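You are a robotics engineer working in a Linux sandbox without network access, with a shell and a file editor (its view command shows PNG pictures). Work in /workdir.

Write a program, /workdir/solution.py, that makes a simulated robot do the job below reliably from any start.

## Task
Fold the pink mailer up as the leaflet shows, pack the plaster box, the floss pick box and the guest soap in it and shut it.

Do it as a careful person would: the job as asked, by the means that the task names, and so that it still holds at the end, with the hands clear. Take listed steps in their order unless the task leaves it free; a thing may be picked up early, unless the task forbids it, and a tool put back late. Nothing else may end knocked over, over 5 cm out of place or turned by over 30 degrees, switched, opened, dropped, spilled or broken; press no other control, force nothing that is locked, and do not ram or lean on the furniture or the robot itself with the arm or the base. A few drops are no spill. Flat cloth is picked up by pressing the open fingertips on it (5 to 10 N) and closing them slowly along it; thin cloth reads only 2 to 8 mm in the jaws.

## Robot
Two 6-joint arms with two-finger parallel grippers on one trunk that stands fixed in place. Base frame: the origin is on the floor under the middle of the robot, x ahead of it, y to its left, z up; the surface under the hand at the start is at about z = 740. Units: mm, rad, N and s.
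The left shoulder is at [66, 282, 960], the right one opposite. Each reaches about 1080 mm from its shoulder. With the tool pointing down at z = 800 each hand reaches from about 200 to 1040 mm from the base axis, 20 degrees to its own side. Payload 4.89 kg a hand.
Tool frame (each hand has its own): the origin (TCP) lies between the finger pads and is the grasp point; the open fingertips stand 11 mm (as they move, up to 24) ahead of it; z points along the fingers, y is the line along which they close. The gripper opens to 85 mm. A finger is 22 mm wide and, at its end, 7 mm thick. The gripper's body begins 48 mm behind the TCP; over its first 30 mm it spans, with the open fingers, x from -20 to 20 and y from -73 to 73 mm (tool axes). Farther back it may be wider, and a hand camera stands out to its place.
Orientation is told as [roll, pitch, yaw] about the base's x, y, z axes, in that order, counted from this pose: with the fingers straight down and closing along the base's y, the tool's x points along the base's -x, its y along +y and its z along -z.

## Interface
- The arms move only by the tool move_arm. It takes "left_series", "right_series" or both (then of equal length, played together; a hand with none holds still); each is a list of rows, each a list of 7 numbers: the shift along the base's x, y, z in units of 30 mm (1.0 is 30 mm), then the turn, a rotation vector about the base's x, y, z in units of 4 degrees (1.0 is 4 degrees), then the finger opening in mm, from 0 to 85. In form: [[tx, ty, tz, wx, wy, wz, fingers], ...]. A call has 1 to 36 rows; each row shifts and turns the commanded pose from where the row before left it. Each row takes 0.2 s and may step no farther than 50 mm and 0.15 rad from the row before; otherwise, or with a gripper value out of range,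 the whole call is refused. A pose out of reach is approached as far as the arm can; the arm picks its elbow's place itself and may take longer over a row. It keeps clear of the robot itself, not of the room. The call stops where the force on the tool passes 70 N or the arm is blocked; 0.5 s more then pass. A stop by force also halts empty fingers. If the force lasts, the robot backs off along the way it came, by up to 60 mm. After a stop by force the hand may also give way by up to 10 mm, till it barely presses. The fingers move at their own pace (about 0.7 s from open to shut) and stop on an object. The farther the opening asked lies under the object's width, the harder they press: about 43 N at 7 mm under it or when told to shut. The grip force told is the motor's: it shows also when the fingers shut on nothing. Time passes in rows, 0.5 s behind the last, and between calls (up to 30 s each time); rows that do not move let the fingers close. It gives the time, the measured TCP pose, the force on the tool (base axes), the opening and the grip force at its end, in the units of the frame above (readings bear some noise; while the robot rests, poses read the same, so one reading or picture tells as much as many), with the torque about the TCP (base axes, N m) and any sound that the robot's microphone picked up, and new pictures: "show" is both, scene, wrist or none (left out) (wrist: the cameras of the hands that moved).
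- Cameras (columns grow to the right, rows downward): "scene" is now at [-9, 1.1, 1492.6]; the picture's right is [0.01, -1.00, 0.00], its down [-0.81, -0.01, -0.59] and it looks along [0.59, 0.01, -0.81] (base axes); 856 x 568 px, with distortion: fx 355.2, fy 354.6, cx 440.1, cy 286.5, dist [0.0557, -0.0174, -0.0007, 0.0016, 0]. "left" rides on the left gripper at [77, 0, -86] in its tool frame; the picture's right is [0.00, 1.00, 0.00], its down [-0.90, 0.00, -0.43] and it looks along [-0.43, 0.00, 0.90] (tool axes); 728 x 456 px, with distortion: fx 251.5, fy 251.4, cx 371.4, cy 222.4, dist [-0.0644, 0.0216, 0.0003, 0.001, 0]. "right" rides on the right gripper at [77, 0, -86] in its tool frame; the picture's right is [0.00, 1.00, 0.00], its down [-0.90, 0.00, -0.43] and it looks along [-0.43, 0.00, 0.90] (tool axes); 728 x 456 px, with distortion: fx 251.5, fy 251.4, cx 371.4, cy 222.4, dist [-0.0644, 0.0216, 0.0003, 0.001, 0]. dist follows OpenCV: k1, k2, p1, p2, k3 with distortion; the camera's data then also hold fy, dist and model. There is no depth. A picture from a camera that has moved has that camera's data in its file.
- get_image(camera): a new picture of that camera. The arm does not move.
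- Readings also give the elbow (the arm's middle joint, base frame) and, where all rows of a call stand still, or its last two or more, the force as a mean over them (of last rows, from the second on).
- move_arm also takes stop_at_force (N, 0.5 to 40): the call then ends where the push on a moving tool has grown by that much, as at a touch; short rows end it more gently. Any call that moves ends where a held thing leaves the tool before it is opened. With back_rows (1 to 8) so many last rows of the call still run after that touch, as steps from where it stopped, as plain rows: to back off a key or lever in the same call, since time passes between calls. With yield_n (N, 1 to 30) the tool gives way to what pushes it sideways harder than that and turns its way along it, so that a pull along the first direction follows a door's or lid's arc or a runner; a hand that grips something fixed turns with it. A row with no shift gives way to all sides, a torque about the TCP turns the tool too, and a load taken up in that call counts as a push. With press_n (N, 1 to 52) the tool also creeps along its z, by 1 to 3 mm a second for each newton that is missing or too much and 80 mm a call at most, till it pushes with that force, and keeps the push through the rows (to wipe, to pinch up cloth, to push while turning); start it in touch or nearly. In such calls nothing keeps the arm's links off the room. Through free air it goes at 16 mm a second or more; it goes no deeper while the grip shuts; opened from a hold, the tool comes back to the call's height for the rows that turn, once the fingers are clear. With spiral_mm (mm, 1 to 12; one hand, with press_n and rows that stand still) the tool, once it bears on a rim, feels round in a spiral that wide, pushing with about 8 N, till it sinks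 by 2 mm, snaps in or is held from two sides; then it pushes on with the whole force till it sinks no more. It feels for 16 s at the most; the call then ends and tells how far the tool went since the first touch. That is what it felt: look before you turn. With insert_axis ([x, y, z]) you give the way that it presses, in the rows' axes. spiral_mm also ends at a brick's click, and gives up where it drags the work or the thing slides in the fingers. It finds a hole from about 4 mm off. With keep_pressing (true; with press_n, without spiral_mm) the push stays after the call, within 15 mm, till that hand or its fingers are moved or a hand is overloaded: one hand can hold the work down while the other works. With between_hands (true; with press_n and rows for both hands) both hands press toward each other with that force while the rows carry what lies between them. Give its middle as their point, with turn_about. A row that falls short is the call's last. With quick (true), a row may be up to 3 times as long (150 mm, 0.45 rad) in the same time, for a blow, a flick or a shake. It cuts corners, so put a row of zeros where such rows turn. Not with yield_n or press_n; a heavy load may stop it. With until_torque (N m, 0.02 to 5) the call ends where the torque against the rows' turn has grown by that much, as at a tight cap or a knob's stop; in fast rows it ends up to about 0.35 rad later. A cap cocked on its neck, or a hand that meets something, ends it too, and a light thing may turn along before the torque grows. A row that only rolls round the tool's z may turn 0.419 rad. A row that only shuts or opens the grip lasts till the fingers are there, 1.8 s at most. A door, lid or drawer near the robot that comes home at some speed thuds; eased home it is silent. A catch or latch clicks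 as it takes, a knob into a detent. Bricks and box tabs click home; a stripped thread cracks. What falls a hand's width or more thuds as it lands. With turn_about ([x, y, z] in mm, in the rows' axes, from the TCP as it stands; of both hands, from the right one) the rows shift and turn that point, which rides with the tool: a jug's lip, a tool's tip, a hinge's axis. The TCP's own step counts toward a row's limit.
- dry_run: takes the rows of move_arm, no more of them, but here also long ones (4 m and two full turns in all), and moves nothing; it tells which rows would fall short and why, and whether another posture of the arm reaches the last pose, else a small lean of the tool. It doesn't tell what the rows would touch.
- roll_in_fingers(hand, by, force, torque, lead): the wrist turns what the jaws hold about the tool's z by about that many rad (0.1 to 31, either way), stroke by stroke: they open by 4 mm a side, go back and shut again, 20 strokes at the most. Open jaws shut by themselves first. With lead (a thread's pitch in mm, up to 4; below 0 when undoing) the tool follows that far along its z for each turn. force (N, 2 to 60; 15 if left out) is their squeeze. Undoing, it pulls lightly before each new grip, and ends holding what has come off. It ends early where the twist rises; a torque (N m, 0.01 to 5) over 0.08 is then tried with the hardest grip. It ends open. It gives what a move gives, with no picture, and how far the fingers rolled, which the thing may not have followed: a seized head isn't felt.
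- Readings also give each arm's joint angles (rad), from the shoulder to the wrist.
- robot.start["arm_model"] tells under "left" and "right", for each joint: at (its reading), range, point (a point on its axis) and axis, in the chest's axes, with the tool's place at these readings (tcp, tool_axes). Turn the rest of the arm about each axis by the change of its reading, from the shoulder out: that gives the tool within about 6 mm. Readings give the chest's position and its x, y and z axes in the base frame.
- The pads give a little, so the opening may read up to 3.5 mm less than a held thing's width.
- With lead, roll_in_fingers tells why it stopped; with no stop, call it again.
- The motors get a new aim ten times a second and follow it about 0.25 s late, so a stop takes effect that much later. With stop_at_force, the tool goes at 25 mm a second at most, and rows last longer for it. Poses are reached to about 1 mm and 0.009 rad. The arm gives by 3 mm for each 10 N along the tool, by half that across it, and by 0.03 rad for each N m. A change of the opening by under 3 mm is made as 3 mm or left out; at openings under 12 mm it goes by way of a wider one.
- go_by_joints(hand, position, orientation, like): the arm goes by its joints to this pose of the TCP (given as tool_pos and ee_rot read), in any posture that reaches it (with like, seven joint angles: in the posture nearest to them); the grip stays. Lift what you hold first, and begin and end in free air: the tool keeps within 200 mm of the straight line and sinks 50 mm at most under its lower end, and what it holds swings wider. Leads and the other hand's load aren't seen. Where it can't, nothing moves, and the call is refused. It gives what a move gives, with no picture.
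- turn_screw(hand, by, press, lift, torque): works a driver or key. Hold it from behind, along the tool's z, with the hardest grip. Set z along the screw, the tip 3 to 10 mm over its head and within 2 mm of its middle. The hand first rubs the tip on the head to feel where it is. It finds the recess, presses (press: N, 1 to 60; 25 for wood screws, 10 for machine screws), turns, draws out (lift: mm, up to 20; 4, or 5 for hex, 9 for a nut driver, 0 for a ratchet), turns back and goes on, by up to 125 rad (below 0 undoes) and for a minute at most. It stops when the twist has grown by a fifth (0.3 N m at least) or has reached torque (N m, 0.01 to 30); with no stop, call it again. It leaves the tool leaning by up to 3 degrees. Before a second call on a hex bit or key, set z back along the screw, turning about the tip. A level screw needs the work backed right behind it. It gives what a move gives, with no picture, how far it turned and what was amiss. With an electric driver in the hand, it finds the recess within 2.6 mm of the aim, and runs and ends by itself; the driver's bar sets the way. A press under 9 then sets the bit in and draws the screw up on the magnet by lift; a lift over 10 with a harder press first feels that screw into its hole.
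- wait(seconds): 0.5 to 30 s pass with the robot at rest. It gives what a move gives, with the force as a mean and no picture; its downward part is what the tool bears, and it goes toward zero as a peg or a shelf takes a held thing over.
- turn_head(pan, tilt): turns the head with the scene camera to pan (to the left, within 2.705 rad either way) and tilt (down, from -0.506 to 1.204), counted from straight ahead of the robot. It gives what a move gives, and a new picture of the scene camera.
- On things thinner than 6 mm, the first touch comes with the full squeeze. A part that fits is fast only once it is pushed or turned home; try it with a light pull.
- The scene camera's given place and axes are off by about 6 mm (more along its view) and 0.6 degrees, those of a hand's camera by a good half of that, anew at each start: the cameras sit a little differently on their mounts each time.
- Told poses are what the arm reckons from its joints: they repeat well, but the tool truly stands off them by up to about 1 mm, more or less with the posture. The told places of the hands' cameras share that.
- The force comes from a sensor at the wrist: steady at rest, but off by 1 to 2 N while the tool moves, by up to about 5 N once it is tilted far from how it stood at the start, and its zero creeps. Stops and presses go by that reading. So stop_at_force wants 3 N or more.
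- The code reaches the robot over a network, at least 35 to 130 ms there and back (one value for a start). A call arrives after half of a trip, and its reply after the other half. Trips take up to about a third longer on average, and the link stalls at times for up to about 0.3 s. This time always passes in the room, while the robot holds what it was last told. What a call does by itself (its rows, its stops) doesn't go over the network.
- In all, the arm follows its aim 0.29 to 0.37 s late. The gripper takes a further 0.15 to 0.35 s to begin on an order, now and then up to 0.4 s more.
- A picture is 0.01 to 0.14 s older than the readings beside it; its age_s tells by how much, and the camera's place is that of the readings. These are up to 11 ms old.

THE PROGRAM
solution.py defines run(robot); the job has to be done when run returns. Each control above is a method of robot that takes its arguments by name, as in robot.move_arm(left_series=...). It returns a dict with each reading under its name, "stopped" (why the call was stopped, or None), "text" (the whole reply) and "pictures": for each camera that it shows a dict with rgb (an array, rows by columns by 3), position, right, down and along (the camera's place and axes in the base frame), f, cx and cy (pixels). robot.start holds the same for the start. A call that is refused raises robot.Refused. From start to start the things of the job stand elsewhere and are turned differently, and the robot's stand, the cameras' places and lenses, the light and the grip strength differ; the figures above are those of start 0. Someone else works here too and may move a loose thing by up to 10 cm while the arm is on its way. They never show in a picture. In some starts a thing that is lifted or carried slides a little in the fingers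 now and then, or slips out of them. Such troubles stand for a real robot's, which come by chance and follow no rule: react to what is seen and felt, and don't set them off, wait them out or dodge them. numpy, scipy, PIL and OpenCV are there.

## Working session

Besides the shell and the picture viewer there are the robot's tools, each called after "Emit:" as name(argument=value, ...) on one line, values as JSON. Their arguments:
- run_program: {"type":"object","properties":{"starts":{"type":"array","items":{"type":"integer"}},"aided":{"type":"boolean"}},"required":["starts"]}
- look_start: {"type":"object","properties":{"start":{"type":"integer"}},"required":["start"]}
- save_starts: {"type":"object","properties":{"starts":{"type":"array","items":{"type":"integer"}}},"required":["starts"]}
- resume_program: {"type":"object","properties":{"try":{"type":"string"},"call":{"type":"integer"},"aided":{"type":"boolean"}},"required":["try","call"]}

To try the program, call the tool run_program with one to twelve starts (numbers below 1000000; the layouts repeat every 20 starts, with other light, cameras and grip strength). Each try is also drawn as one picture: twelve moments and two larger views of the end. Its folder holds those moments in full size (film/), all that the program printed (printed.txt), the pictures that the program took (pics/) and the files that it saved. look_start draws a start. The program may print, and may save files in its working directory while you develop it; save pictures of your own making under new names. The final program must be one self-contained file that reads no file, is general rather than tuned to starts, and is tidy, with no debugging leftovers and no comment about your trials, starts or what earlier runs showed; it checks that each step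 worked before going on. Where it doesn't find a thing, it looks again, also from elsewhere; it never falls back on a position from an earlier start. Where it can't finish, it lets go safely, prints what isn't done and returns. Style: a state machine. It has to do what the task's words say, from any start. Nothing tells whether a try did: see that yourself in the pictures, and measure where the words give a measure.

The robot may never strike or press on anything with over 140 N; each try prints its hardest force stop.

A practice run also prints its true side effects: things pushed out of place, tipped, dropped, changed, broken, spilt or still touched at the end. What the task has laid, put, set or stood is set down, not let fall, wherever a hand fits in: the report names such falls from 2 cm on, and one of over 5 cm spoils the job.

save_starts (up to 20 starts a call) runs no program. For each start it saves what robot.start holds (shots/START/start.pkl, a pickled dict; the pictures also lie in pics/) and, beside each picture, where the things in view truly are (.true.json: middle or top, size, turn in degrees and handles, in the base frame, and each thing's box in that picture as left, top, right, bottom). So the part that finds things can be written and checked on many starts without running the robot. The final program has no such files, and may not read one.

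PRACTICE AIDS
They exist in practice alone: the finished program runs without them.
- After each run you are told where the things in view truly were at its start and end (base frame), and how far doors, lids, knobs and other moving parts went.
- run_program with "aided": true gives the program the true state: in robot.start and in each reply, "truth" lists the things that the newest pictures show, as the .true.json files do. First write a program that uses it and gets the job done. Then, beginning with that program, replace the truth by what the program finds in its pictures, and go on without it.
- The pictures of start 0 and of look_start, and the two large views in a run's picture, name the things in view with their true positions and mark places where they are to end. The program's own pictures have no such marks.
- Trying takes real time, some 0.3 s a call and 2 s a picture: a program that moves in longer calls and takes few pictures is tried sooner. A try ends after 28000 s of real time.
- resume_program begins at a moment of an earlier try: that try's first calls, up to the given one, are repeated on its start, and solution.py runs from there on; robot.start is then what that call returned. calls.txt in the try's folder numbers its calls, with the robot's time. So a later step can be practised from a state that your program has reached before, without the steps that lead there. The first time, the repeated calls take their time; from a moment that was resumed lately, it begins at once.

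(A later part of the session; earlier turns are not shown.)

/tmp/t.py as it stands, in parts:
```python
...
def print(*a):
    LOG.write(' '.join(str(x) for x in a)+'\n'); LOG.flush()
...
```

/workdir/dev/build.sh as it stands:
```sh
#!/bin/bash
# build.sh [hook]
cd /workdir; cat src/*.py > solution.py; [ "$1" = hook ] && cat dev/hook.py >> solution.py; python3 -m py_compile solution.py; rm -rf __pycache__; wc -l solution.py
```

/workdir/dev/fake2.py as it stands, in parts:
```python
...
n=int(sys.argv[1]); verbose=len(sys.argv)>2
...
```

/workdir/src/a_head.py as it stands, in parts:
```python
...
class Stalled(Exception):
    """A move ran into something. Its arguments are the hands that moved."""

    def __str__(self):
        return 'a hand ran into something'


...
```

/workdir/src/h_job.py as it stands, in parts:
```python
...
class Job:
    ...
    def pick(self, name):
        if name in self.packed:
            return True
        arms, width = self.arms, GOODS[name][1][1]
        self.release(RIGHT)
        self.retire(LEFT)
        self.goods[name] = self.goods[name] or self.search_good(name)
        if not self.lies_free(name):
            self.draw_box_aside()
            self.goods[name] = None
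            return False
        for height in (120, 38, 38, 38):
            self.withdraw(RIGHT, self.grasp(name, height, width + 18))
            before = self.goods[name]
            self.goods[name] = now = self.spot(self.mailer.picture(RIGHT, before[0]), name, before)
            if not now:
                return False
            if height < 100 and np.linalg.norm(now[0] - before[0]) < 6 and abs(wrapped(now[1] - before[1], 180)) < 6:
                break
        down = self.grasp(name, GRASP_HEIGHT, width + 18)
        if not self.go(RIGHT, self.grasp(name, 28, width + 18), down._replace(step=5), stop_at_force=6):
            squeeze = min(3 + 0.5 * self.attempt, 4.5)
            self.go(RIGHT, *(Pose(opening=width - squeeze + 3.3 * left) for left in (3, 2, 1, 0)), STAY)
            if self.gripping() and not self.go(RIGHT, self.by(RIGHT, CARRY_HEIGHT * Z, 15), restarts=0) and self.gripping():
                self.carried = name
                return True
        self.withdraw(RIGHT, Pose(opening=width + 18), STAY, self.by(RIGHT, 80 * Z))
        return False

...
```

```bash
cd /workdir && cat src/a_head.py src/b_model.py && cat src/c_sight.py
```

```text
"""Fold a roll-end mailer, pack three goods in it and shut it.

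The program is a state machine (see STATES at the end). Most places are given in the mailer's
frame: the origin lies on the table under the middle of its floor, u points to the lid, v to the
left and w up. Lengths are in mm and angles in degrees.
"""
import re
from collections import Counter, namedtuple

import cv2
import numpy as np
from scipy.spatial.transform import Rotation

X, Y, Z = np.eye(3)
LEFT, RIGHT = 'left', 'right'
HANDS = (LEFT, RIGHT)
SIDE = {LEFT: 1, RIGHT: -1}
DOWN = np.diag([-1.0, 1.0, -1.0])
TABLE_GUESS = 740.0


class Trouble(Exception):
    """The job cannot be finished."""


class Stalled(Exception):
    """A move ran into something."""


# ---------------------------------------------------------------- geometry

def vec(*values):
    return np.array(values, float)


def sin(angle):
    return np.sin(np.radians(angle))


def cos(angle):
    return np.cos(np.radians(angle))


def turn(axis, angle):
    """The rotation matrix of a turn about an axis."""
    x, y, z = np.asarray(axis, float) / np.linalg.norm(axis)
    cross = np.array([[0, -z, y], [z, 0, -x], [-y, x, 0]])
    return np.eye(3) + sin(angle) * cross + (1 - cos(angle)) * cross @ cross


def wrapped(angle, period=360):
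    return (angle + period / 2) % period - period / 2


def attitude(yaw=0, lean_u=0, lean_v=0):
    """Tool axes: fingers down, turned by yaw, then the wrist leant over towards +u and +v."""
    axes = turn(Z, yaw) @ DOWN
    lean = np.hypot(lean_u, lean_v)
    return axes if lean < 1e-6 else turn([-lean_v, lean_u, 0], lean) @ axes


def tip_ahead(opening):
    """How far the fingertips stand ahead of the TCP."""
    return np.sqrt(57.5 ** 2 - (opening / 2 - 5.5) ** 2) - 33


# ---------------------------------------------------------------- the mailer

CARD, TABS = 3.0, 2


def mirrored(half, signs=(1, -1)):
    return half + [(signs[0] * u, signs[1] * v) for u, v in half[::-1]]


def mailer_panels():
    """name: (parent, point on the crease, axis of the crease, outline in the flat blank)."""
    panels = {
        'floor': (None, None, None, mirrored([(-61.5, 98.5), (61.5, 98.5)])),
        'front': ('floor', (-61.5, 0), (0, 1),
                  mirrored([(-128, 0), (-131, 8), (-139, 11), (-139, 95), (-61.5, 95)])),
        'back': ('floor', (61.5, 0), (0, -1), mirrored([(61.5, 95), (138.5, 95)])),
        'lid': ('back', (138.5, 0), (0, -1), mirrored([(138.5, 87), (258, 87)])),
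        'flap': ('lid', (258, 0), (0, -1),
                 mirrored([(258, 83), (307, 83), (318, 79.5), (325.5, 72), (329, 61)]))}
    ear = [(63.5, 95), (63.5, 148), (67.5, 152), (120, 152), (134, 127), (136.5, 95)]
    wing = [(140, 87), (145, 110), (158, 127), (175, 144), (190, 155), (227, 155), (251, 87)]
    wall = mirrored([(62.5, 98.5), (62.5, 175.5)], (-1, 1))
    ridge = mirrored([(58.5, 175.5), (58.5, 181.5)], (-1, 1))
    lining = mirrored([(58.5, 181.5), (55, 256.5), (44, 256.5), (43, 259), (22, 259), (21, 256.5)], (-1, 1))
    for hand, side in SIDE.items():
        for name, parent, crease, outline in (
                ('back ear', 'back', 95, ear),
                ('front ear', 'front', 95, [(-u, v) for u, v in ear]),
                ('wing', 'lid', 87, wing),
                ('wall', 'floor', 98.5, wall),
                ('ridge', hand + ' wall', 175.5, ridge),
                ('lining', hand + ' ridge', 181.5, lining)):
            panels[hand + ' ' + name] = (parent, (0, side * crease), (side, 0),
                                         [(u, side * v) for u, v in outline])
    return panels


def rim_points(outline, pitch=4.0):
    """Points all round an outline, with the way along it and the way out of it at each."""
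    corners = np.array(outline, float)
    points, ways = [], []
    for a, b in zip(corners, np.roll(corners, -1, 0)):
        length = np.linalg.norm(b - a)
        if length > 0.1:
            count = max(1, round(length / pitch))
            points += [a + (b - a) * (i + 0.5) / count for i in range(count)]
            ways += [(b - a) / length] * count
    points, ways = np.pad(points, ((0, 0), (0, 1))), np.pad(ways, ((0, 0), (0, 1)))
    sense = np.sign(np.cross(points, ways)[:, 2].sum())
    return points + Z * CARD / 2, ways, sense * np.cross(ways, Z)


PANELS = mailer_panels()
RIMS = {name: rim_points(panel[3]) for name, panel in PANELS.items()}


def panel_frames(state):
    """For each panel the turn and shift that take it from the flat blank to the base frame.

    A state holds the place of the floor (x, y, z, yaw) and the angles of the creases.
    """
    frames = {'floor': (turn(Z, state['yaw']), vec(state['x'], state['y'], state['z']))}
    for name, (parent, point, axis, _) in PANELS.items():
        if parent:
            axes, shift = frames[parent]
            fold, point = turn([*axis, 0], state[name]), vec(*point, CARD / 2)
            frames[name] = (axes @ fold, shift + axes @ (point - fold @ point))
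    return frames


def flat_state(x, y, z, yaw):
    return {'x': x, 'y': y, 'z': z, 'yaw': yaw, **{name: 0.0 for name in PANELS if name != 'floor'}}


# ---------------------------------------------------------------- seeing

MOUNT_DOUBT = {'scene': (5, 5, 8, 0.6, 0.6, 0.6), LEFT: (3, 3, 4, 0.4, 0.4, 0.4), RIGHT: (3, 3, 4, 0.4, 0.4, 0.4)}


def sample(image, pixels):
    """The image's values at these pixels, 0 outside of it."""
    flat = np.asarray(pixels, np.float32).reshape(-1, 2)
    padded = np.pad(flat, ((0, -len(flat) % 1000 if len(flat) else 1000), (0, 0))).reshape(-1, 1000, 2)
    values = cv2.remap(image, padded, None, cv2.INTER_LINEAR).reshape(-1, *image.shape[2:])
    return values[:len(flat)].reshape(*np.shape(pixels)[:-1], *image.shape[2:])


def ramp(values, low, high):
    return np.clip((values - low) / (high - low), 0, 1).astype(np.float32)


class Picture:
    """A picture, its camera, and for each pixel how much it looks like pink card or the table."""

    def __init__(self, camera, data, mount):
        self.camera, self.data, self.mount = camera, data, mount
        self.told_axes = np.array([data['right'], data['down'], data['along']], float).T
        colour = cv2.GaussianBlur(np.asarray(data['rgb'], np.float32), (0, 0), 0.7) + 4
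        red, green, blue = cv2.split(np.log(colour))
        self.rosy, self.yellowish, self.light = red + blue - 2 * green, green - blue, green
        self.pink = self.table = self.against = self.wood = None

    def place(self):
        """The camera's position and axes, corrected for how it sits on its mount."""
        mount = self.mount[self.camera]
        tilt = Rotation.from_rotvec(np.radians(mount[3:])).as_matrix()
        return self.data['position'] + self.told_axes @ mount[:3], self.told_axes @ tilt

    def project(self, points):
        position, axes = self.place()
        local = (points - position) @ axes
        plane = local[..., :2] / np.maximum(local[..., 2:], 1.0)
        plane = plane / np.maximum(np.linalg.norm(plane, axis=-1, keepdims=True) / 2.2, 1)
        x, y = plane[..., 0], plane[..., 1]
        k1, k2, p1, p2, k3 = self.data['dist']
        r2 = x * x + y * y
        scale = 1 + r2 * (k1 + r2 * (k2 + r2 * k3))
        column = (x * scale + 2 * p1 * x * y + p2 * (r2 + 2 * x * x)) * self.data['f'] + self.data['cx']
        row = (y * scale + 2 * p2 * x * y + p1 * (r2 + 2 * y * y)) * self.data['fy'] + self.data['cy']
        return np.stack([column, row], -1)

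    def learn_table(self, centre):
        """Take the table's colour from around this point, and sort the pixels by it."""
        around = centre + np.array([(i, j, 0) for i in range(-160, 300, 8) for j in range(-320, 321, 8)])
        rosy, yellowish, light = (sample(layer, self.project(around))
                                  for layer in (self.rosy, self.yellowish, self.light))
        wood = (light > np.log(70)) & (rosy < 0.08) & (yellowish > 0.05)
        self.wood = ([np.median(layer[wood]) for layer in (rosy, yellowish, light)] if wood.sum() > 30
                     else [-0.1, 0.18, np.log(160)])
        rosy, yellowish, light = self.rosy - self.wood[0], self.yellowish - self.wood[1], self.light - self.wood[2]
        self.pink = ramp(rosy, 0.1, 0.34) * ramp(light, -2.0, -1.6)
        self.table = ramp(rosy, 0.2, 0.1) * ramp(yellowish, -0.13, -0.07) * ramp(light, -1.4, -1.0)
        self.against = self.table - self.pink
        return self

    def faces(self, frames):
        """The rim of each panel's face that is turned to the camera, in the flat blank's frame."""
        position = self.place()[0]
        return {name: RIMS[name][0] + Z * CARD / 2 * np.sign((position - shift) @ axes[:, 2] - CARD / 2)
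                for name, (axes, shift) in frames.items()}

    def shadow(self, frames):
        """The pixels that the mailer would cover."""
        mask = np.zeros(self.light.shape, np.uint8)
        for name, rim in self.faces(frames).items():
            axes, shift = frames[name]
            cv2.fillPoly(mask, [np.int32(8 * self.project(rim @ axes.T + shift))], 1, shift=3)
        return mask

    def outline(self, frames):
        """Where the mailer would end against its background.

        For each such point: its panel, its place in the flat blank, its pixel, the way out in the
        picture and the pixels to the mm there.
        """
        covered = cv2.morphologyEx(self.shadow(frames), cv2.MORPH_CLOSE, np.ones((3, 3), np.uint8))
        height, width = covered.shape
        position, camera_axes = self.place()
        parts = []
        for number, (name, rim) in enumerate(self.faces(frames).items()):
            axes, shift = frames[name]
            points = rim @ axes.T + shift
            pixels = self.project(points)
            way = self.project(points + RIMS[name][1] @ axes.T) - pixels
            stretch = np.linalg.norm(way, axis=1) + 1e-9
            out = way[:, ::-1] * (1, -1) / stretch[:, None]
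            out *= np.sign(((self.project(points + RIMS[name][2] @ axes.T) - pixels) * out).sum(1))[:, None]
            scale = self.data['f'] / np.maximum((points - position) @ camera_axes[:, 2], 1)
            keep = (pixels > 4).all(1) & (pixels < (width - 5, height - 5)).all(1) & (stretch > 0.25 * scale)
            keep &= (scale < 6) & (sample(covered, pixels + out * (2 + 2 * scale[:, None])) == 0)
            keep &= sample(covered, pixels - 2 * out) == 1
            parts.append((np.full(keep.sum(), number), rim[keep], pixels[keep], out[keep], scale[keep]))
        return [np.concatenate(column) for column in zip(*parts)]

    def find_edges(self, frames, reach):
        """Pair the outline's points with the steps from pink to table within reach (mm) of them."""
        panel, points, pixels, out, scale = self.outline(frames)
        unit = np.maximum(scale, 0.7)[:, None]
        steps = np.arange(-reach - 7, reach + 7.1, 0.5)
        line = pixels[:, None] + (steps * unit)[..., None] * out[:, None]
        pink, table = sample(self.pink, line), sample(self.table, line)
        index = np.arange(14, len(steps) - 14)
        inside = sum(pink[:, index - k] for k in range(1, 7)) / 6
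        outside = sum(pink[:, index + k] for k in range(1, 7)) / 6
        beyond = sum(table[:, index + k] for k in range(7, 14)) / 7
        score = (inside - outside) * (beyond > 0.6)
        best = index[(score - 0.15 * np.abs(steps[index]) / reach).argmax(1)]
        rows = np.arange(len(pixels))
        found = score[rows, best - 14] > 0.55
        window = pink[rows[:, None], best[:, None] + np.arange(-4, 5)]
        level = np.maximum(pink[rows[:, None], best[:, None] - np.arange(3, 7)].max(1), 0.5)
        offset = (steps[best] + 0.5 * (np.minimum(window / level[:, None], 1).sum(1) - 4.5)) * unit[:, 0]
        target = pixels + offset[:, None] * out
        return panel[found], points[found], target[found], out[found], scale[found]

    def votes(self, frames):
        """How many points of the outline are seen to be right, and how many to be wrong."""
        _, _, pixels, out, scale = self.outline(frames)
        pink_in, table_in = (sample(layer, pixels - out * (1.5 + 2 * scale[:, None]))
                             for layer in (self.pink, self.table))
        pink_out, table_out = (sample(layer, pixels + out * (1.5 + 4 * scale[:, None]))
                               for layer in (self.pink, self.table))
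        return vec((pink_in * table_out).sum(), (table_in + pink_in * pink_out).sum())

    def misfit(self, frames):
        """The area (mm2) that tells against this shape less the area that tells for it."""
        covered = self.shadow(frames)
        pixel = np.linalg.norm(frames['floor'][1] - self.place()[0]) / self.data['f']
        return cv2.mean(self.against, covered)[0] * cv2.countNonZero(covered) * pixel ** 2

    def coloured(self, colour):
        """How much each pixel has this colour."""
        warm = self.yellowish - self.wood[1]
        cool = self.wood[0] - self.rosy - warm
        lit = ramp(self.light - self.wood[2], -1.9, -1.5)
        return lit * {'blue': ramp(cool, 0.2, 0.35) * ramp(warm, -0.22, -0.32),
                      'green': ramp(cool, 0.22, 0.38) * ramp(warm, -0.2, -0.1),
                      'yellow': ramp(cool, -0.14, -0.07) * ramp(warm, 0.33, 0.48)}[colour]

    def unlike(self, points):
        """How much each pixel differs from the colour at these points; shade counts for nothing."""
        pixels = self.project(points)
        seen = sample(self.light, pixels) > self.wood[2] - 1.3
        if not seen.any():
            return np.zeros_like(self.light)
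        rosy, yellowish, light = (layer - np.median(sample(layer, pixels)[seen])
                                  for layer in (self.rosy, self.yellowish, self.light))
        return ramp(np.hypot(rosy + yellowish, yellowish) + np.maximum(light - 0.15, 0), 0.12, 0.4)


def placed(frames, panel, points):
    """Points of the flat blank where their panels now put them."""
    axes, shifts = (np.array(column) for column in zip(*frames.values()))
    return np.einsum('nij,nj->ni', axes[panel], points) + shifts[panel]


def fit_mailer(pictures, state, doubt, reaches=(7, 4, 2.5), calibrate=False):
    """Fit the entries of the state that are in doubt (name: standard deviation) to the pictures.

    It gives the new state. With calibrate, the cameras' mounts are fitted and put right too.
    """
    names = list(doubt)
    cameras = sorted({picture.camera for picture in pictures}) if calibrate else []
    mount = pictures[0].mount
    prior = np.array([state[name] for name in names] + [0.0] * 6 * len(cameras))
    spread = np.array(list(doubt.values()) + [v for camera in cameras for v in MOUNT_DOUBT[camera]])
    values = np.array([state[name] for name in names] + [v for camera in cameras for v in mount[camera]])

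    def adopt(values):
        for i, camera in enumerate(cameras):
            mount[camera] = values[len(names) + 6 * i:][:6].copy()
        return {**state, **dict(zip(names, values))}

    def errors(values, edges):
        frames = panel_frames(adopt(values))
        return np.concatenate([
            ((picture.project(placed(frames, panel, points)) - target) * out).sum(1) / np.hypot(0.35, 0.6 * scale)
            for picture, (panel, points, target, out, scale) in zip(pictures, edges)])

    for reach in reaches:
        edges = [picture.find_edges(panel_frames(adopt(values)), reach) for picture in pictures]
        error = errors(values, edges)
        slopes = np.array([errors(values + 0.05 * step, edges) - error for step in np.eye(len(values))]).T / 0.05
        change = np.zeros(len(values))
        for tolerance in np.linspace(reach, 1.2, 8):
            weight = 0.15 / (1 + ((error + slopes @ change) / tolerance) ** 2) ** 2
            normal = slopes.T @ (slopes * weight[:, None]) + np.diag(spread ** -2.0)
            change = np.linalg.solve(normal, (prior - values) / spread ** 2 - slopes.T @ (weight * error))
        values = values + change
    return adopt(values)


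def search_mailer(pictures, state, reach, pitch, yaws):
    """The state at the place within reach where the mailer's outline best parts pink from table."""
    offsets = np.arange(-reach, reach + 0.1, pitch)
    shifts = np.array([(i, j, 0) for i in offsets for j in offsets])
    best = (-np.inf, state)
    for yaw in yaws:
        trial = {**state, 'yaw': state['yaw'] + yaw}
        frames, score = panel_frames(trial), np.zeros(len(shifts))
        for picture in pictures:
            panel, points, _, out, scale = (column[::3] for column in picture.outline(frames))
            pixels = picture.project(placed(frames, panel, points) + shifts[:, None])
            margin = out * (1 + 0.8 * pitch * scale[:, None])
            inner, outer = pixels - margin, pixels + margin
            score += (sample(picture.pink, inner) * sample(picture.table, outer)).sum(1)
        shift = shifts[score.argmax()]
        if score.max() > best[0]:
            best = (score.max(), {**trial, 'x': state['x'] + shift[0], 'y': state['y'] + shift[1]})
    return best[1]


def fit_block(picture, size, foot, reach):
    """Fit a lying block within reach of where its foot's middle is thought to be.

    It gives the foot's middle, the yaw of the long side and how well the outline matches (0 to 1).
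    """
    ring = np.array([turn(Z, angle) @ X * radius for angle in range(0, 360, 6) for radius in (40, 52, 58)])
    thing = picture.unlike(foot + ring)
    corners = np.array([(i / 2, j / 2, k) for i in (-1, 1) for j in (-1, 1) for k in (0, 1)]) * size
    scale = picture.data['f'] / np.linalg.norm(foot - picture.place()[0])
    yaw, match = 0.0, 0.0
    for span, pitch, yaws in ((reach, 4, range(0, 180, 9)), (4, 1.5, range(-6, 7, 3)), (1.5, 0.5, range(-2, 3))):
        offsets = np.arange(-span, span + 0.1, pitch)
        shifts = np.array([(i, j, 0) for i in offsets for j in offsets])
        trials = []
        for trial in yaw + np.array(yaws):
            points = foot + corners @ turn(Z, trial).T
            hull = points[cv2.convexHull(np.float32(picture.project(points)), returnPoints=False)[:, 0]]
            rim = np.concatenate([np.linspace(a, b, int(np.linalg.norm(b - a) / 4) + 2)[1:-1]
                                  for a, b in zip(hull, np.roll(hull, -1, 0))])
            way = np.gradient(np.pad(picture.project(rim), ((1, 1), (0, 0)), 'wrap'), axis=0)[1:-1]
            margin = way[:, ::-1] * (1, -1) / np.linalg.norm(way, axis=1)[:, None] * (0.8 + 0.8 * pitch * scale)
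            pixels = picture.project(rim + shifts[:, None])
            score = (sample(thing, pixels - margin) - sample(thing, pixels + margin)).mean(1)
            trials.append((score.max(), trial, foot + shifts[score.argmax()]))
        score, yaw, foot = max(trials, key=lambda entry: entry[0])
        match = max(match, score)
    return foot, wrapped(yaw, 180), match


class TopView:
    """A grid on the table, seen from above: rows go along x and columns along y."""
    PITCH, ORIGIN, SHAPE = 4.0, vec(0, -800), (330, 440)

    def __init__(self, picture, height):
        cells = np.moveaxis(np.indices(self.SHAPE), 0, -1) * self.PITCH + self.ORIGIN
        self.picture, self.height = picture, height
        self.pixels = picture.project(np.dstack([cells, np.full(self.SHAPE, height)]))

    def layer(self, image):
        return sample(image, self.pixels)

    def cells(self, points):
        return (np.asarray(points)[..., :2] - self.ORIGIN) / self.PITCH

    def footprint(self, state):
        mask = np.zeros(self.SHAPE, np.uint8)
        for name, (axes, shift) in panel_frames(state).items():
            cv2.fillPoly(mask, [np.int32(8 * self.cells(RIMS[name][0] @ axes.T + shift)[:, ::-1])], 1, shift=3)
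        return mask

    def find_blank(self):
        """The flat blank's state, and how well its shape matches (1 at the best)."""
        pink, half, best = np.pad(self.layer(self.picture.pink), 50), 90, (-1.0, None)
        middle = self.ORIGIN + half * self.PITCH
        for yaw in range(-180, 180, 4):
            mask = self.footprint(flat_state(*middle, 0, yaw))[:2 * half + 1, :2 * half + 1]
            _, match, _, (column, row) = cv2.minMaxLoc(cv2.matchTemplate(pink, np.float32(mask), cv2.TM_CCOEFF))
            if match > best[0]:
                x, y = middle + (vec(row, column) - 50) * self.PITCH
                best = (match, flat_state(x, y, self.height, float(yaw)), mask.size * mask.var())
        return best[1], best[0] / best[2] if best[1] else 0.0

    def find_patch(self, colour):
        """The middle of the best patch of this colour that is about the size of a good, or None."""
        share = self.layer(self.picture.coloured(colour))
        radius = self.PITCH * np.hypot(*(np.indices((37, 37)) - 18))
        disc, ring = (np.float32(part / part.sum()) for part in (radius < 26, (radius > 58) & (radius < 72)))
        ground = self.layer(np.maximum(self.picture.table, self.picture.pink))
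        score = (cv2.filter2D(share, -1, disc) - 2 * cv2.filter2D(share, -1, ring)) * cv2.filter2D(ground, -1, ring)
        cell = np.unravel_index(score.argmax(), self.SHAPE)
        return self.ORIGIN + self.PITCH * vec(*cell) if score[cell] > 0.1 else None

    def bare_table(self, state):
        """The cells of open table that hang together with those under the flat blank."""
        picture = self.picture
        light = cv2.GaussianBlur(self.layer(picture.light), (0, 0), 0.8)
        step = cv2.morphologyEx(light, cv2.MORPH_GRADIENT, np.ones((3, 3), np.uint8))
        bare = (self.layer(picture.table) > 0.5) & (step < 0.2)
        bare &= self.layer(picture.yellowish) < picture.wood[1] + 0.13
        blank = self.footprint(state)
        bare = np.uint8(bare) | cv2.dilate(blank, np.ones((5, 5), np.uint8))
        bare = cv2.morphologyEx(bare, cv2.MORPH_OPEN, np.ones((9, 9), np.uint8))
        labels = cv2.connectedComponents(bare, connectivity=4)[1]
        return labels == np.bincount(labels[blank > 0]).argmax()
```

```bash
cd /workdir && python3 - <<'EOF'
p='src/a_head.py'; s=open(p).read()
old='''    """A move ran into something."""
'''
new='''    """A move ran into something. Its arguments are the hands that moved."""

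    def __str__(self):
        return 'a hand ran into something'
'''
if old in s:
    open(p,'w').write(s.replace(old,new))
EOF
dev/build.sh && python3 - <<'EOF'
import ast,re,collections
src=open('/workdir/solution.py').read(); t=ast.parse(src)
words=collections.Counter(re.findall(r'[A-Za-z_]\w*',src))
names=[n.name for n in ast.walk(t) if isinstance(n,(ast.FunctionDef,ast.ClassDef))]
names+=[x.id for n in t.body if isinstance(n,ast.Assign) for tg in n.targets for x in ast.walk(tg) if isinstance(x,ast.Name)]
print('unused:',[n for n in names if words[n]<2])
for f in ast.walk(t):
    if isinstance(f,ast.FunctionDef):
        st={x.id for x in ast.walk(f) if isinstance(x,ast.Name) and isinstance(x.ctx,ast.Store)}|{a.arg for a in f.args.args}
        ld={x.id for x in ast.walk(f) if isinstance(x,ast.Name) and isinstance(x.ctx,ast.Load)}
        if st-ld-{'_','self'}: print(f.name,st-ld-{'_','self'})
print('longest line',max(map(len,src.splitlines())))
EOF
grep -nE "open\(|pickle|truth|import |print\(|sleep|TODO|debug" solution.py; grep -nE "^\s*#" solution.py; for n in 0 9; do python3 dev/fake2.py $n; done
```

```text
1501 solution.py
unused: ['run', '__str__', '__getitem__']
pick {'arms'}
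longest line 129
7:import re
8:from collections import Counter, namedtuple
10:import cv2
11:import numpy as np
12:from scipy.spatial.transform import Rotation
406:    def footprint(self, state):
417:            mask = self.footprint(flat_state(*middle, 0, yaw))[:2 * half + 1, :2 * half + 1]
441:        blank = self.footprint(state)
1495:        print('The mailer is folded, packed and shut.')
1500:            print('A hand could not be taken clear.')
1501:        print(f'Stopped: {trouble}. Not done: {", ".join(names[index:])}.')
33:# ---------------------------------------------------------------- geometry
70:# ---------------------------------------------------------------- the mailer
144:# ---------------------------------------------------------------- seeing
448:# ---------------------------------------------------------------- room on the table
450:# What each part of the work needs, with the mailer square to the robot: the corners of the area in
451:# which the arms reach it, the patches (u from, u to, v from, v to) that must lie on the table, and
452:# those that must be clear of other things.
529:# ---------------------------------------------------------------- the arms
531:# What is None stays as it was; step is the longest row on the way there.
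637:# ---------------------------------------------------------------- keeping track of the mailer
721:# ---------------------------------------------------------------- places for the fingers
723:# A Place is a pose in the mailer's frame, told by the fingertips (see Mailer.pose).
859:# ---------------------------------------------------------------- the job
861:# name: colour and size, in the order of the stack
880:    # -------- moving and holding
963:    # -------- finding the blank and making room
1043:    # -------- raising the front and the back
1146:    # -------- the ears and the side walls
1254:    # -------- packing
1364:    # -------- shutting
1435:# ---------------------------------------------------------------- the state machine
1437:# A state that works leads to the one below it; one that fails is tried again, or leads back.
The mailer is folded, packed and shut.
0 calls 152 time 388
The mailer is folded, packed and shut.
9 calls 152 time 390
```

```bash
cd /workdir && sed -i "s/        arms, width = self.arms, GOODS\[name\]\[1\]\[1\]/        width = GOODS[name][1][1]/" src/h_job.py && dev/build.sh && grep -n -A6 "def pick" solution.py && python3 dev/fake2.py 4 && cp solution.py dev/final_candidate.py && md5sum solution.py && tail -5 solution.py
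```

```text
1501 solution.py
1298:    def pick(self, name):
1299-        if name in self.packed:
1300-            return True
1301-        width = GOODS[name][1][1]
1302-        self.release(RIGHT)
1303-        self.retire(LEFT)
1304-        self.goods[name] = self.goods[name] or self.search_good(name)
The mailer is folded, packed and shut.
4 calls 152 time 387
611962be4b97f0987d299b0806e8cfa0  solution.py
        try:
            job.let_go()
        except (Stalled, robot.Refused):
            print('A hand could not be taken clear.')
        print(f'Stopped: {trouble}. Not done: {", ".join(names[index:])}.')
```

Emit:
run_program(starts=[801,802,804,809,812,813,814,818,820,826,831,835])

```text
start 801: the program ran to its end; ended at 490 s after 288 calls; force stops 0; side effects: none; picture: runs/033_start801/film.png
truly, at the start (base frame, mm): pink mailer middle [474.0, 300.0, 741.0], turned -119.0 degrees; plaster box middle [683.0, -106.0, 752.0], turned 86.0 degrees; pink mailer inside top [478.0, 298.0, 743.0], turned -119.0 degrees; floss pick box middle [600.0, -105.0, 752.0], turned 89.0 degrees; guest soap middle [517.0, -105.0, 753.0], turned 92.0 degrees; order tray middle [600.0, -105.0, 746.0], turned 89.0 degrees; pink mailer left back ear middle [620.0, 360.0, 741.0], turned to 0.0 degrees (shut 90.0, open 0.0); pink mailer left wall top middle [560.0, 456.0, 741.0], turned to 0.0 degrees (shut 90.0, open 0.0); pink mailer left outer wall middle [540.0, 420.0, 741.0], turned to 0.0 degrees (shut 90.0, open 0.0); pink mailer left inner wall middle [580.0, 493.0, 741.0], turned to 0.0 degrees (shut 90.0, open 0.0); grey tub middle [568.0, -425.0, 760.0], turned -90.0 degrees; pink mailer left lid wing middle [704.0, 306.0, 741.0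], turned to 0.0 degrees (shut 90.0, open 0.0); pink mailer left front ear middle [447.0, 455.0, 741.0], turned to -0.0 degrees (shut 90.0, open 0.0); pink mailer back wall middle [562.0, 251.0, 741.0], turned to -0.0 degrees (shut 90.0, open 0.0); pink mailer lid middle [648.0, 204.0, 741.0], turned to 0.0 degrees (shut 90.0, open 0.0); pink mailer front wall middle [387.0, 347.0, 741.0], turned to 0.0 degrees (shut 90.0, open 0.0)
truly, at the end (base frame, mm): pink mailer left wall top middle [499.0, 388.0, 818.0], turned to 93.1 degrees (shut 90.0, open 0.0); pink mailer right wall top middle [500.0, 198.0, 818.0], turned to 93.0 degrees (shut 90.0, open 0.0); pink mailer left outer wall middle [499.0, 391.0, 780.0], turned to 89.7 degrees (shut 90.0, open 0.0); pink mailer right outer wall middle [500.0, 194.0, 780.0], turned to 89.7 degrees (shut 90.0, open 0.0); pink mailer left lid wing middle [501.0, 379.0, 787.0], turned to 90.9 degrees (shut 90.0, open 0.0); pink mailer right lid wing middle [501.0, 205.0, 787.0], turned to 89.3 degrees (shut 90.0, open 0.0); pink mailer left inner wall middle [499.0, 384.0, 780.0], turned to 86.4 degrees (shut 90.0, open 0.0); pink mailer right inner wall middle [500.0, 201.0, 780.0], turned to 86.4 degrees (shut 90.0, open 0.0); pink mailer lid middle [500.0, 293.0, 816.0], turned to 91.2 degrees (shut 90.0, open 0.0); order tray middle [601.0, -105.0, 746.0], turned 89.0 degrees; pink mailer back wall middle [560.0, 293.0, 780.0], turned to 91.0 degrees (shut 90.0, open 0.0); pink mailer tuck flap middle [441.0, 293.0, 779.0], turned to 88.5 degrees (shut 90.0, open 0.0); pink mailer front wall middle [438.0, 293.0, 780.0], turned to 89.3 degrees (shut 90.0, open 0.0); mailer leaflet middle [931.0, 157.0, 873.0], turned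 -103.0 degrees
truly, parts that move: pink mailer left back ear turns from 90 (shut) to 0 (open) degrees: 0 at the start, -42.1 to 155.3 on the way, 89.6 at the end; pink mailer left wall top turns from 90 (shut) to 0 (open) degrees: 0 at the start, -1.1 to 94.8 on the way, 93.1 at the end; pink mailer left outer wall turns from 90 (shut) to 0 (open) degrees: 0 at the start, 0 to 90.4 on the way, 89.7 at the end; pink mailer left inner wall turns from 90 (shut) to 0 (open) degrees: 0 at the start, 0 to 121.7 on the way, 86.4 at the end; pink mailer left lid wing turns from 90 (shut) to 0 (open) degrees: 0 at the start, -1.4 to 172 on the way, 90.9 at the end; pink mailer left front ear turns from 90 (shut) to 0 (open) degrees: -0 at the start, -27.8 to 161.9 on the way, 89.6 at the end; pink mailer back wall turns from 90 (shut) to 0 (open) degrees: -0 at the start, -0 to 151.8 on the way, 91 at the end; pink mailer lid turns from 90 (shut) to 0 (open) degrees: 0 at the start, -1.5 to 91.2 on the way, 91.2 at the end
The mailer is folded, packed and shut.

start 802: the program ran to its end; ended at 474 s after 263 calls; force stops 0; side effects: none; picture: runs/033_start802/film.png
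truly, at the start (base frame, mm): pink mailer middle [477.0, 353.0, 741.0], turned -103.0 degrees; plaster box middle [499.0, -156.0, 752.0], turned -63.0 degrees; pink mailer inside top [481.0, 352.0, 743.0], turned -103.0 degrees; floss pick box middle [571.0, -114.0, 752.0], turned -60.0 degrees; guest soap middle [643.0, -73.0, 753.0], turned -57.0 degrees; order tray middle [571.0, -114.0, 746.0], turned -60.0 degrees; pink mailer back wall middle [575.0, 330.0, 741.0], turned to -0.0 degrees (shut 90.0, open 0.0); pink mailer left back ear middle [601.0, 450.0, 741.0], turned to 0.0 degrees (shut 90.0, open 0.0); pink mailer right back ear middle [546.0, 211.0, 741.0], turned to 0.0 degrees (shut 90.0, open 0.0); pink mailer left outer wall middle [508.0, 486.0, 741.0], turned to 0.0 degrees (shut 90.0, open 0.0); pink mailer lid middle [671.0, 308.0, 741.0], turned to 0.0 degrees (shut 90.0, open 0.0); pink mailer right outer wall middle [446.0, 219.0, 741.0], turned to -0.0 degrees (shut 90.0, open 0.0); pink mailer front wall middle [380.0, 375.0, 741.0], turned to 0.0 degrees (shut 90.0, open 0.0); pink mailer left lid wing middle [697.0, 421.0, 741.0], turned to 0.0 degrees (shut 90.0, open 0.0); pink mailer left wall top middle [518.0, 527.0, 741.0], turned to 0.0 degrees (shut 90.0, open 0.0); pink mailer right lid wing middle [644.0, 195.0, 741.0], turned to 0.0 degrees (shut 90.0, open 0.0)
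truly, at the end (base frame, mm): pink mailer left wall top middle [469.0, 356.0, 818.0], turned to 93.2 degrees (shut 90.0, open 0.0); pink mailer right wall top middle [465.0, 166.0, 818.0], turned to 93.0 degrees (shut 90.0, open 0.0); pink mailer left outer wall middle [469.0, 360.0, 780.0], turned to 89.7 degrees (shut 90.0, open 0.0); pink mailer right outer wall middle [465.0, 163.0, 780.0], turned to 89.7 degrees (shut 90.0, open 0.0); pink mailer left lid wing middle [471.0, 347.0, 787.0], turned to 91.2 degrees (shut 90.0, open 0.0); pink mailer left inner wall middle [469.0, 352.0, 780.0], turned to 86.3 degrees (shut 90.0, open 0.0); pink mailer right lid wing middle [467.0, 176.0, 787.0], turned to 92.9 degrees (shut 90.0, open 0.0); pink mailer right inner wall middle [465.0, 170.0, 780.0], turned to 86.5 degrees (shut 90.0, open 0.0); order tray middle [571.0, -114.0, 746.0], turned -60.0 degrees; pink mailer lid middle [467.0, 261.0, 816.0], turned to 91.3 degrees (shut 90.0, open 0.0); pink mailer back wall middle [528.0, 260.0, 780.0], turned to 90.9 degrees (shut 90.0, open 0.0); pink mailer tuck flap middle [408.0, 262.0, 779.0], turned to 88.4 degrees (shut 90.0, open 0.0); pink mailer front wall middle [405.0, 262.0, 780.0], turned to 89.4 degrees (shut 90.0, open 0.0)
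truly, parts that move: pink mailer back wall turns from 90 (shut) to 0 (open) degrees: -0 at the start, -0 to 152.6 on the way, 90.9 at the end; pink mailer left back ear turns from 90 (shut) to 0 (open) degrees: 0 at the start, -45.1 to 155.6 on the way, 89.6 at the end; pink mailer right back ear turns from 90 (shut) to 0 (open) degrees: 0 at the start, -45.1 to 160.2 on the way, 90 at the end; pink mailer left outer wall turns from 90 (shut) to 0 (open) degrees: 0 at the start, 0 to 90.4 on the way, 89.7 at the end; pink mailer lid turns from 90 (shut) to 0 (open) degrees: 0 at the start, -1.3 to 91.3 on the way, 91.3 at the end; pink mailer right outer wall turns from 90 (shut) to 0 (open) degrees: -0 at the start, -0.1 to 90.4 on the way, 89.7 at the end; pink mailer front wall turns from 90 (shut) to 0 (open) degrees: 0 at the start, 0 to 148.5 on the way, 89.4 at the end; pink mailer left lid wing turns from 90 (shut) to 0 (open) degrees: 0 at the start, -1.3 to 172 on the way, 91.2 at the end
The mailer is folded, packed and shut.

start 804: the program ran to its end; ended at 535 s after 322 calls; force stops 0; side effects: none; picture: runs/033_start804/film.png
truly, at the start (base frame, mm): pink mailer middle [536.0, 266.0, 741.0], turned -83.0 degrees; plaster box middle [583.0, -224.0, 752.0], turned -16.0 degrees; pink mailer inside top [540.0, 266.0, 743.0], turned -83.0 degrees; floss pick box middle [601.0, -143.0, 752.0], turned -13.0 degrees; guest soap middle [620.0, -62.0, 753.0], turned -10.0 degrees; pink mailer left outer wall middle [519.0, 402.0, 741.0], turned to 0.0 degrees (shut 90.0, open 0.0); pink mailer left front ear middle [422.0, 375.0, 741.0], turned to -0.0 degrees (shut 90.0, open 0.0); pink mailer left wall top middle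 [513.0, 443.0, 741.0], turned to 0.0 degrees (shut 90.0, open 0.0); pink mailer front wall middle [437.0, 253.0, 741.0], turned to 0.0 degrees (shut 90.0, open 0.0); pink mailer left back ear middle [618.0, 400.0, 741.0], turned to 0.0 degrees (shut 90.0, open 0.0); pink mailer left inner wall middle [508.0, 484.0, 741.0], turned to 0.0 degrees (shut 90.0, open 0.0); pink mailer back wall middle [635.0, 279.0, 741.0], turned to -0.0 degrees (shut 90.0, open 0.0); order tray middle [601.0, -143.0, 746.0], turned -13.0 degrees; pink mailer right front ear middle [453.0, 132.0, 741.0], turned to -0.0 degrees (shut 90.0, open 0.0); pink mailer right outer wall middle [553.0, 130.0, 741.0], turned to -0.0 degrees (shut 90.0, open 0.0); pink mailer left lid wing middle [718.0, 406.0, 741.0], turned to 0.0 degrees (shut 90.0, open 0.0)
truly, at the end (base frame, mm): pink mailer left wall top middle [466.0, 328.0, 818.0], turned to 93.0 degrees (shut 90.0, open 0.0); pink mailer right wall top middle [473.0, 138.0, 818.0], turned to 93.2 degrees (shut 90.0, open 0.0); pink mailer left outer wall middle [466.0, 332.0, 780.0], turned to 89.7 degrees (shut 90.0, open 0.0); pink mailer right outer wall middle [473.0, 135.0, 780.0], turned to 89.7 degrees (shut 90.0, open 0.0); pink mailer right lid wing middle [474.0, 146.0, 787.0], turned to 89.9 degrees (shut 90.0, open 0.0); pink mailer left lid wing middle [468.0, 320.0, 787.0], turned to 90.9 degrees (shut 90.0, open 0.0); pink mailer left inner wall middle [466.0, 325.0, 780.0], turned to 86.5 degrees (shut 90.0, open 0.0); pink mailer right inner wall middle [472.0, 142.0, 780.0], turned to 86.3 degrees (shut 90.0, open 0.0); pink mailer lid middle [470.0, 233.0, 816.0], turned to 91.3 degrees (shut 90.0, open 0.0); order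 tray middle [601.0, -143.0, 746.0], turned -13.0 degrees; pink mailer back wall middle [530.0, 235.0, 780.0], turned to 90.9 degrees (shut 90.0, open 0.0); pink mailer tuck flap middle [411.0, 231.0, 779.0], turned to 88.4 degrees (shut 90.0, open 0.0); pink mailer front wall middle [408.0, 231.0, 780.0], turned to 89.3 degrees (shut 90.0, open 0.0)
truly, parts that move: pink mailer left outer wall turns from 90 (shut) to 0 (open) degrees: 0 at the start, 0 to 90.4 on the way, 89.7 at the end; pink mailer left front ear turns from 90 (shut) to 0 (open) degrees: -0 at the start, -27.8 to 162.1 on the way, 89.6 at the end; pink mailer left wall top turns from 90 (shut) to 0 (open) degrees: 0 at the start, 0 to 94.9 on the way, 93 at the end; pink mailer front wall turns from 90 (shut) to 0 (open) degrees: 0 at the start, 0 to 148.4 on the way, 89.3 at the end; pink mailer left back ear turns from 90 (shut) to 0 (open) degrees: 0 at the start, -44 to 156 on the way, 89.6 at the end; pink mailer left inner wall turns from 90 (shut) to 0 (open) degrees: 0 at the start, 0 to 121.1 on the way, 86.5 at the end; pink mailer back wall turns from 90 (shut) to 0 (open) degrees: -0 at the start, -0 to 152.3 on the way, 90.9 at the end; pink mailer right front ear turns from 90 (shut) to 0 (open) degrees: -0 at the start, -27.8 to 161.5 on the way, 90 at the end
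The mailer is folded, packed and shut.

start 809: the program ran to its end; ended at 480 s after 269 calls; force stops 0; side effects: none; picture: runs/033_start809/film.png
truly, at the start (base frame, mm): pink mailer middle [418.0, 189.0, 741.0], turned -78.0 degrees; plaster box middle [536.0, -193.0, 752.0], turned -68.0 degrees; pink mailer inside top [422.0, 189.0, 743.0], turned -78.0 degrees; floss pick box middle [611.0, -158.0, 752.0], turned -65.0 degrees; guest soap middle [686.0, -123.0, 753.0], turned -62.0 degrees; pink mailer tuck flap middle [705.0, 248.0, 741.0], turned to -0.0 degrees (shut 90.0, open 0.0); pink mailer left lid wing middle [589.0, 342.0, 741.0], turned to 0.0 degrees (shut 90.0, open 0.0); mailer leaflet middle [951.0, 322.0, 873.0], turned -86.0 degrees; pink mailer lid middle [612.0, 229.0, 741.0], turned to -0.0 degrees (shut 90.0, open 0.0); order tray middle [611.0, -158.0, 746.0], turned -65.0 degrees; pink mailer left back ear middle [490.0, 329.0, 741.0], turned to 0.0 degrees (shut 90.0, open 0.0); pink mailer back wall middle [516.0, 209.0, 741.0], turned to -0.0 degrees (shut 90.0, open 0.0); pink mailer right lid wing middle [635.0, 115.0, 741.0], turned to 0.0 degrees (shut 90.0, open 0.0); pink mailer right back ear middle [539.0, 88.0, 741.0], turned to 0.0 degrees (shut 90.0, open 0.0); grey tub middle [568.0, -475.0, 760.0], turned -90.0 degrees; pink mailer left outer wall middle [390.0, 323.0, 741.0], turned to 0.0 degrees (shut 90.0, open 0.0)
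truly, at the end (base frame, mm): pink mailer right wall top middle [488.0, 152.0, 818.0], turned to 93.0 degrees (shut 90.0, open 0.0); pink mailer left wall top middle [480.0, 342.0, 818.0], turned to 92.6 degrees (shut 90.0, open 0.0); pink mailer right outer wall middle [488.0, 148.0, 780.0], turned to 89.7 degrees (shut 90.0, open 0.0); pink mailer left outer wall middle [480.0, 345.0, 780.0], turned to 89.7 degrees (shut 90.0, open 0.0); pink mailer right lid wing middle [489.0, 160.0, 787.0], turned to 90.4 degrees (shut 90.0, open 0.0); pink mailer right inner wall middle [488.0, 156.0, 780.0], turned to 86.5 degrees (shut 90.0, open 0.0); pink mailer left lid wing middle [482.0, 332.0, 787.0], turned to 93.4 degrees (shut 90.0, open 0.0); pink mailer left inner wall middle [480.0, 338.0, 780.0], turned to 86.9 degrees (shut 90.0, open 0.0); pink mailer lid middle [484.0, 247.0, 816.0], turned to 91.3 degrees (shut 90.0, open 0.0); order tray middle [611.0, -158.0, 746.0], turned -65.0 degrees; pink mailer back wall middle [545.0, 249.0, 780.0], turned to 91.0 degrees (shut 90.0, open 0.0); pink mailer tuck flap middle [425.0, 244.0, 779.0], turned to 88.4 degrees (shut 90.0, open 0.0); pink mailer front wall middle [422.0, 244.0, 780.0], turned to 89.3 degrees (shut 90.0, open 0.0)
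truly, parts that move: pink mailer tuck flap turns from 90 (shut) to 0 (open) degrees: -0 at the start, -0 to 131.1 on the way, 88.4 at the end; pink mailer left lid wing turns from 90 (shut) to 0 (open) degrees: 0 at the start, -1.4 to 172 on the way, 93.4 at the end; pink mailer lid turns from 90 (shut) to 0 (open) degrees: -0 at the start, -1.3 to 91.3 on the way, 91.3 at the end; pink mailer left back ear turns from 90 (shut) to 0 (open) degrees: 0 at the start, -40.3 to 153.8 on the way, 89.6 at the end; pink mailer back wall turns from 90 (shut) to 0 (open) degrees: -0 at the start, -0 to 151.3 on the way, 91 at the end; pink mailer right lid wing turns from 90 (shut) to 0 (open) degrees: 0 at the start, 0 to 172 on the way, 90.4 at the end; pink mailer right back ear turns from 90 (shut) to 0 (open) degrees: 0 at the start, -40.3 to 162.8 on the way, 90 at the end; pink mailer left outer wall turns from 90 (shut) to 0 (open) degrees: 0 at the start, 0 to 90.3 on the way, 89.7 at the end
The mailer is folded, packed and shut.

start 812: the program ran to its end; ended at 492 s after 278 calls; force stops 0; side effects: none; picture: runs/033_start812/film.png
truly, at the start (base frame, mm): pink mailer middle [433.0, 116.0, 741.0], turned -45.0 degrees; plaster box middle [514.0, -258.0, 752.0], turned 82.0 degrees; pink mailer inside top [435.0, 118.0, 743.0], turned -45.0 degrees; floss pick box middle [431.0, -251.0, 752.0], turned 85.0 degrees; guest soap middle [349.0, -244.0, 753.0], turned 88.0 degrees; pink mailer right lid wing middle [655.0, 174.0, 741.0], turned to 0.0 degrees (shut 90.0, open 0.0); pink mailer right back ear middle [589.0, 98.0, 741.0], turned to 0.0 degrees (shut 90.0, open 0.0); pink mailer lid middle [573.0, 256.0, 741.0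], turned to 0.0 degrees (shut 90.0, open 0.0); pink mailer back wall middle [503.0, 186.0, 741.0], turned to -0.0 degrees (shut 90.0, open 0.0); pink mailer tuck flap middle [640.0, 323.0, 741.0], turned to -0.0 degrees (shut 90.0, open 0.0); pink mailer right outer wall middle [529.0, 19.0, 741.0], turned to -0.0 degrees (shut 90.0, open 0.0); pink mailer right wall top middle [559.0, -11.0, 741.0], turned to 0.0 degrees (shut 90.0, open 0.0); pink mailer right inner wall middle [588.0, -40.0, 741.0], turned to 0.0 degrees (shut 90.0, open 0.0); order tray middle [431.0, -251.0, 746.0], turned 85.0 degrees; mailer leaflet middle [966.0, 85.0, 873.0], turned -96.0 degrees; pink mailer left lid wing middle [491.0, 338.0, 741.0], turned to 0.0 degrees (shut 90.0, open 0.0)
truly, at the end (base frame, mm): pink mailer left wall top middle [487.0, 339.0, 818.0], turned to 93.1 degrees (shut 90.0, open 0.0); pink mailer right wall top middle [496.0, 149.0, 818.0], turned to 93.0 degrees (shut 90.0, open 0.0); pink mailer left outer wall middle [487.0, 342.0, 780.0], turned to 89.7 degrees (shut 90.0, open 0.0); pink mailer right outer wall middle [496.0, 145.0, 780.0], turned to 89.7 degrees (shut 90.0, open 0.0); pink mailer left lid wing middle [489.0, 330.0, 787.0], turned to 90.8 degrees (shut 90.0, open 0.0); pink mailer right lid wing middle [497.0, 157.0, 787.0], turned to 90.6 degrees (shut 90.0, open 0.0); pink mailer left inner wall middle [487.0, 335.0, 780.0], turned to 86.4 degrees (shut 90.0, open 0.0); pink mailer right inner wall middle [496.0, 153.0, 780.0], turned to 86.4 degrees (shut 90.0, open 0.0); pink mailer lid middle [492.0, 244.0, 816.0], turned to 91.3 degrees (shut 90.0, open 0.0); pink mailer back wall middle [552.0, 247.0, 780.0], turned to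 90.9 degrees (shut 90.0, open 0.0); pink mailer tuck flap middle [433.0, 241.0, 779.0], turned to 88.4 degrees (shut 90.0, open 0.0); pink mailer front wall middle [429.0, 241.0, 780.0], turned to 89.4 degrees (shut 90.0, open 0.0); order tray middle [431.0, -251.0, 746.0], turned 85.0 degrees
truly, parts that move: pink mailer right lid wing turns from 90 (shut) to 0 (open) degrees: 0 at the start, 0 to 172 on the way, 90.6 at the end; pink mailer right back ear turns from 90 (shut) to 0 (open) degrees: 0 at the start, -46.2 to 164.1 on the way, 90 at the end; pink mailer lid turns from 90 (shut) to 0 (open) degrees: 0 at the start, -1.1 to 91.3 on the way, 91.3 at the end; pink mailer back wall turns from 90 (shut) to 0 (open) degrees: -0 at the start, -0 to 152.9 on the way, 90.9 at the end; pink mailer tuck flap turns from 90 (shut) to 0 (open) degrees: -0 at the start, -0 to 131 on the way, 88.4 at the end; pink mailer right outer wall turns from 90 (shut) to 0 (open) degrees: -0 at the start, -0.1 to 90.4 on the way, 89.7 at the end; pink mailer right wall top turns from 90 (shut) to 0 (open) degrees: 0 at the start, 0 to 94.3 on the way, 93 at the end; pink mailer right inner wall turns from 90 (shut) to 0 (open) degrees: 0 at the start, 0 to 135.5 on the way, 86.4 at the end
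The mailer is folded, packed and shut.

start 813: the program ran to its end; ended at 559 s after 313 calls; force stops 0; side effects: none; picture: runs/033_start813/film.png
truly, at the start (base frame, mm): pink mailer middle [404.0, 240.0, 741.0], turned -121.0 degrees; plaster box middle [514.0, -75.0, 752.0], turned 176.0 degrees; pink mailer inside top [408.0, 238.0, 743.0], turned -121.0 degrees; floss pick box middle [513.0, -158.0, 752.0], turned 179.0 degrees; guest soap middle [511.0, -241.0, 753.0], turned -178.0 degrees; order tray middle [513.0, -158.0, 746.0], turned 179.0 degrees; pink mailer left back ear middle [552.0, 294.0, 741.0], turned to 0.0 degrees (shut 90.0, open 0.0); pink mailer left outer wall middle [475.0, 357.0, 741.0], turned to 0.0 degrees (shut 90.0, open 0.0); pink mailer left wall top middle [497.0, 393.0, 741.0], turned to 0.0 degrees (shut 90.0, open 0.0); pink mailer back wall middle [490.0, 188.0, 741.0], turned to -0.0 degrees (shut 90.0, open 0.0); pink mailer left inner wall middle [519.0, 428.0, 741.0], turned to 0.0 degrees (shut 90.0, open 0.0); pink mailer left lid wing middle [634.0, 236.0, 741.0], turned to 0.0 degrees (shut 90.0, open 0.0); pink mailer left front ear middle [384.0, 396.0, 741.0], turned to -0.0 degrees (shut 90.0, open 0.0); pink mailer lid middle [574.0, 137.0, 741.0], turned to -0.0 degrees (shut 90.0, open 0.0); pink mailer front wall middle [319.0, 292.0, 741.0], turned to 0.0 degrees (shut 90.0, open 0.0); grey tub middle [518.0, -425.0, 760.0], turned -90.0 degrees
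truly, at the end (base frame, mm): pink mailer left wall top middle [493.0, 384.0, 818.0], turned to 93.4 degrees (shut 90.0, open 0.0); pink mailer right wall top middle [492.0, 193.0, 818.0], turned to 93.1 degrees (shut 90.0, open 0.0); pink mailer left outer wall middle [493.0, 387.0, 780.0], turned to 89.7 degrees (shut 90.0, open 0.0); pink mailer right outer wall middle [492.0, 190.0, 780.0], turned to 89.7 degrees (shut 90.0, open 0.0); pink mailer left lid wing middle [494.0, 375.0, 787.0], turned to 90.9 degrees (shut 90.0, open 0.0); pink mailer right lid wing middle [493.0, 201.0, 787.0], turned to 90.0 degrees (shut 90.0, open 0.0); pink mailer left inner wall middle [493.0, 380.0, 780.0], turned to 86.1 degrees (shut 90.0, open 0.0); pink mailer right inner wall middle [492.0, 197.0, 780.0], turned to 86.4 degrees (shut 90.0, open 0.0); pink mailer lid middle [493.0, 288.0, 816.0], turned to 91.3 degrees (shut 90.0, open 0.0); pink mailer back wall middle [553.0, 288.0, 780.0], turned to 90.9 degrees (shut 90.0, open 0.0); order tray middle [513.0, -157.0, 746.0], turned 179.0 degrees; pink mailer tuck flap middle [433.0, 289.0, 779.0], turned to 88.3 degrees (shut 90.0, open 0.0); pink mailer front wall middle [430.0, 289.0, 780.0], turned to 89.4 degrees (shut 90.0, open 0.0); mailer leaflet middle [885.0, 275.0, 873.0], turned -87.0 degrees
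truly, parts that move: pink mailer left back ear turns from 90 (shut) to 0 (open) degrees: 0 at the start, -45.5 to 155.8 on the way, 89.5 at the end; pink mailer left outer wall turns from 90 (shut) to 0 (open) degrees: 0 at the start, 0 to 90.4 on the way, 89.7 at the end; pink mailer left wall top turns from 90 (shut) to 0 (open) degrees: 0 at the start, -0.9 to 94.8 on the way, 93.4 at the end; pink mailer back wall turns from 90 (shut) to 0 (open) degrees: -0 at the start, -0 to 152.7 on the way, 90.9 at the end; pink mailer left inner wall turns from 90 (shut) to 0 (open) degrees: 0 at the start, 0 to 121.6 on the way, 86.1 at the end; pink mailer left lid wing turns from 90 (shut) to 0 (open) degrees: 0 at the start, -1.3 to 172 on the way, 90.9 at the end; pink mailer left front ear turns from 90 (shut) to 0 (open) degrees: -0 at the start, -27.8 to 163.7 on the way, 89.6 at the end; pink mailer lid turns from 90 (shut) to 0 (open) degrees: -0 at the start, -1.7 to 91.3 on the way, 91.3 at the end
The mailer is folded, packed and shut.

start 814: the program ran to its end; ended at 541 s after 318 calls; force stops 0; side effects: none; picture: runs/033_start814/film.png
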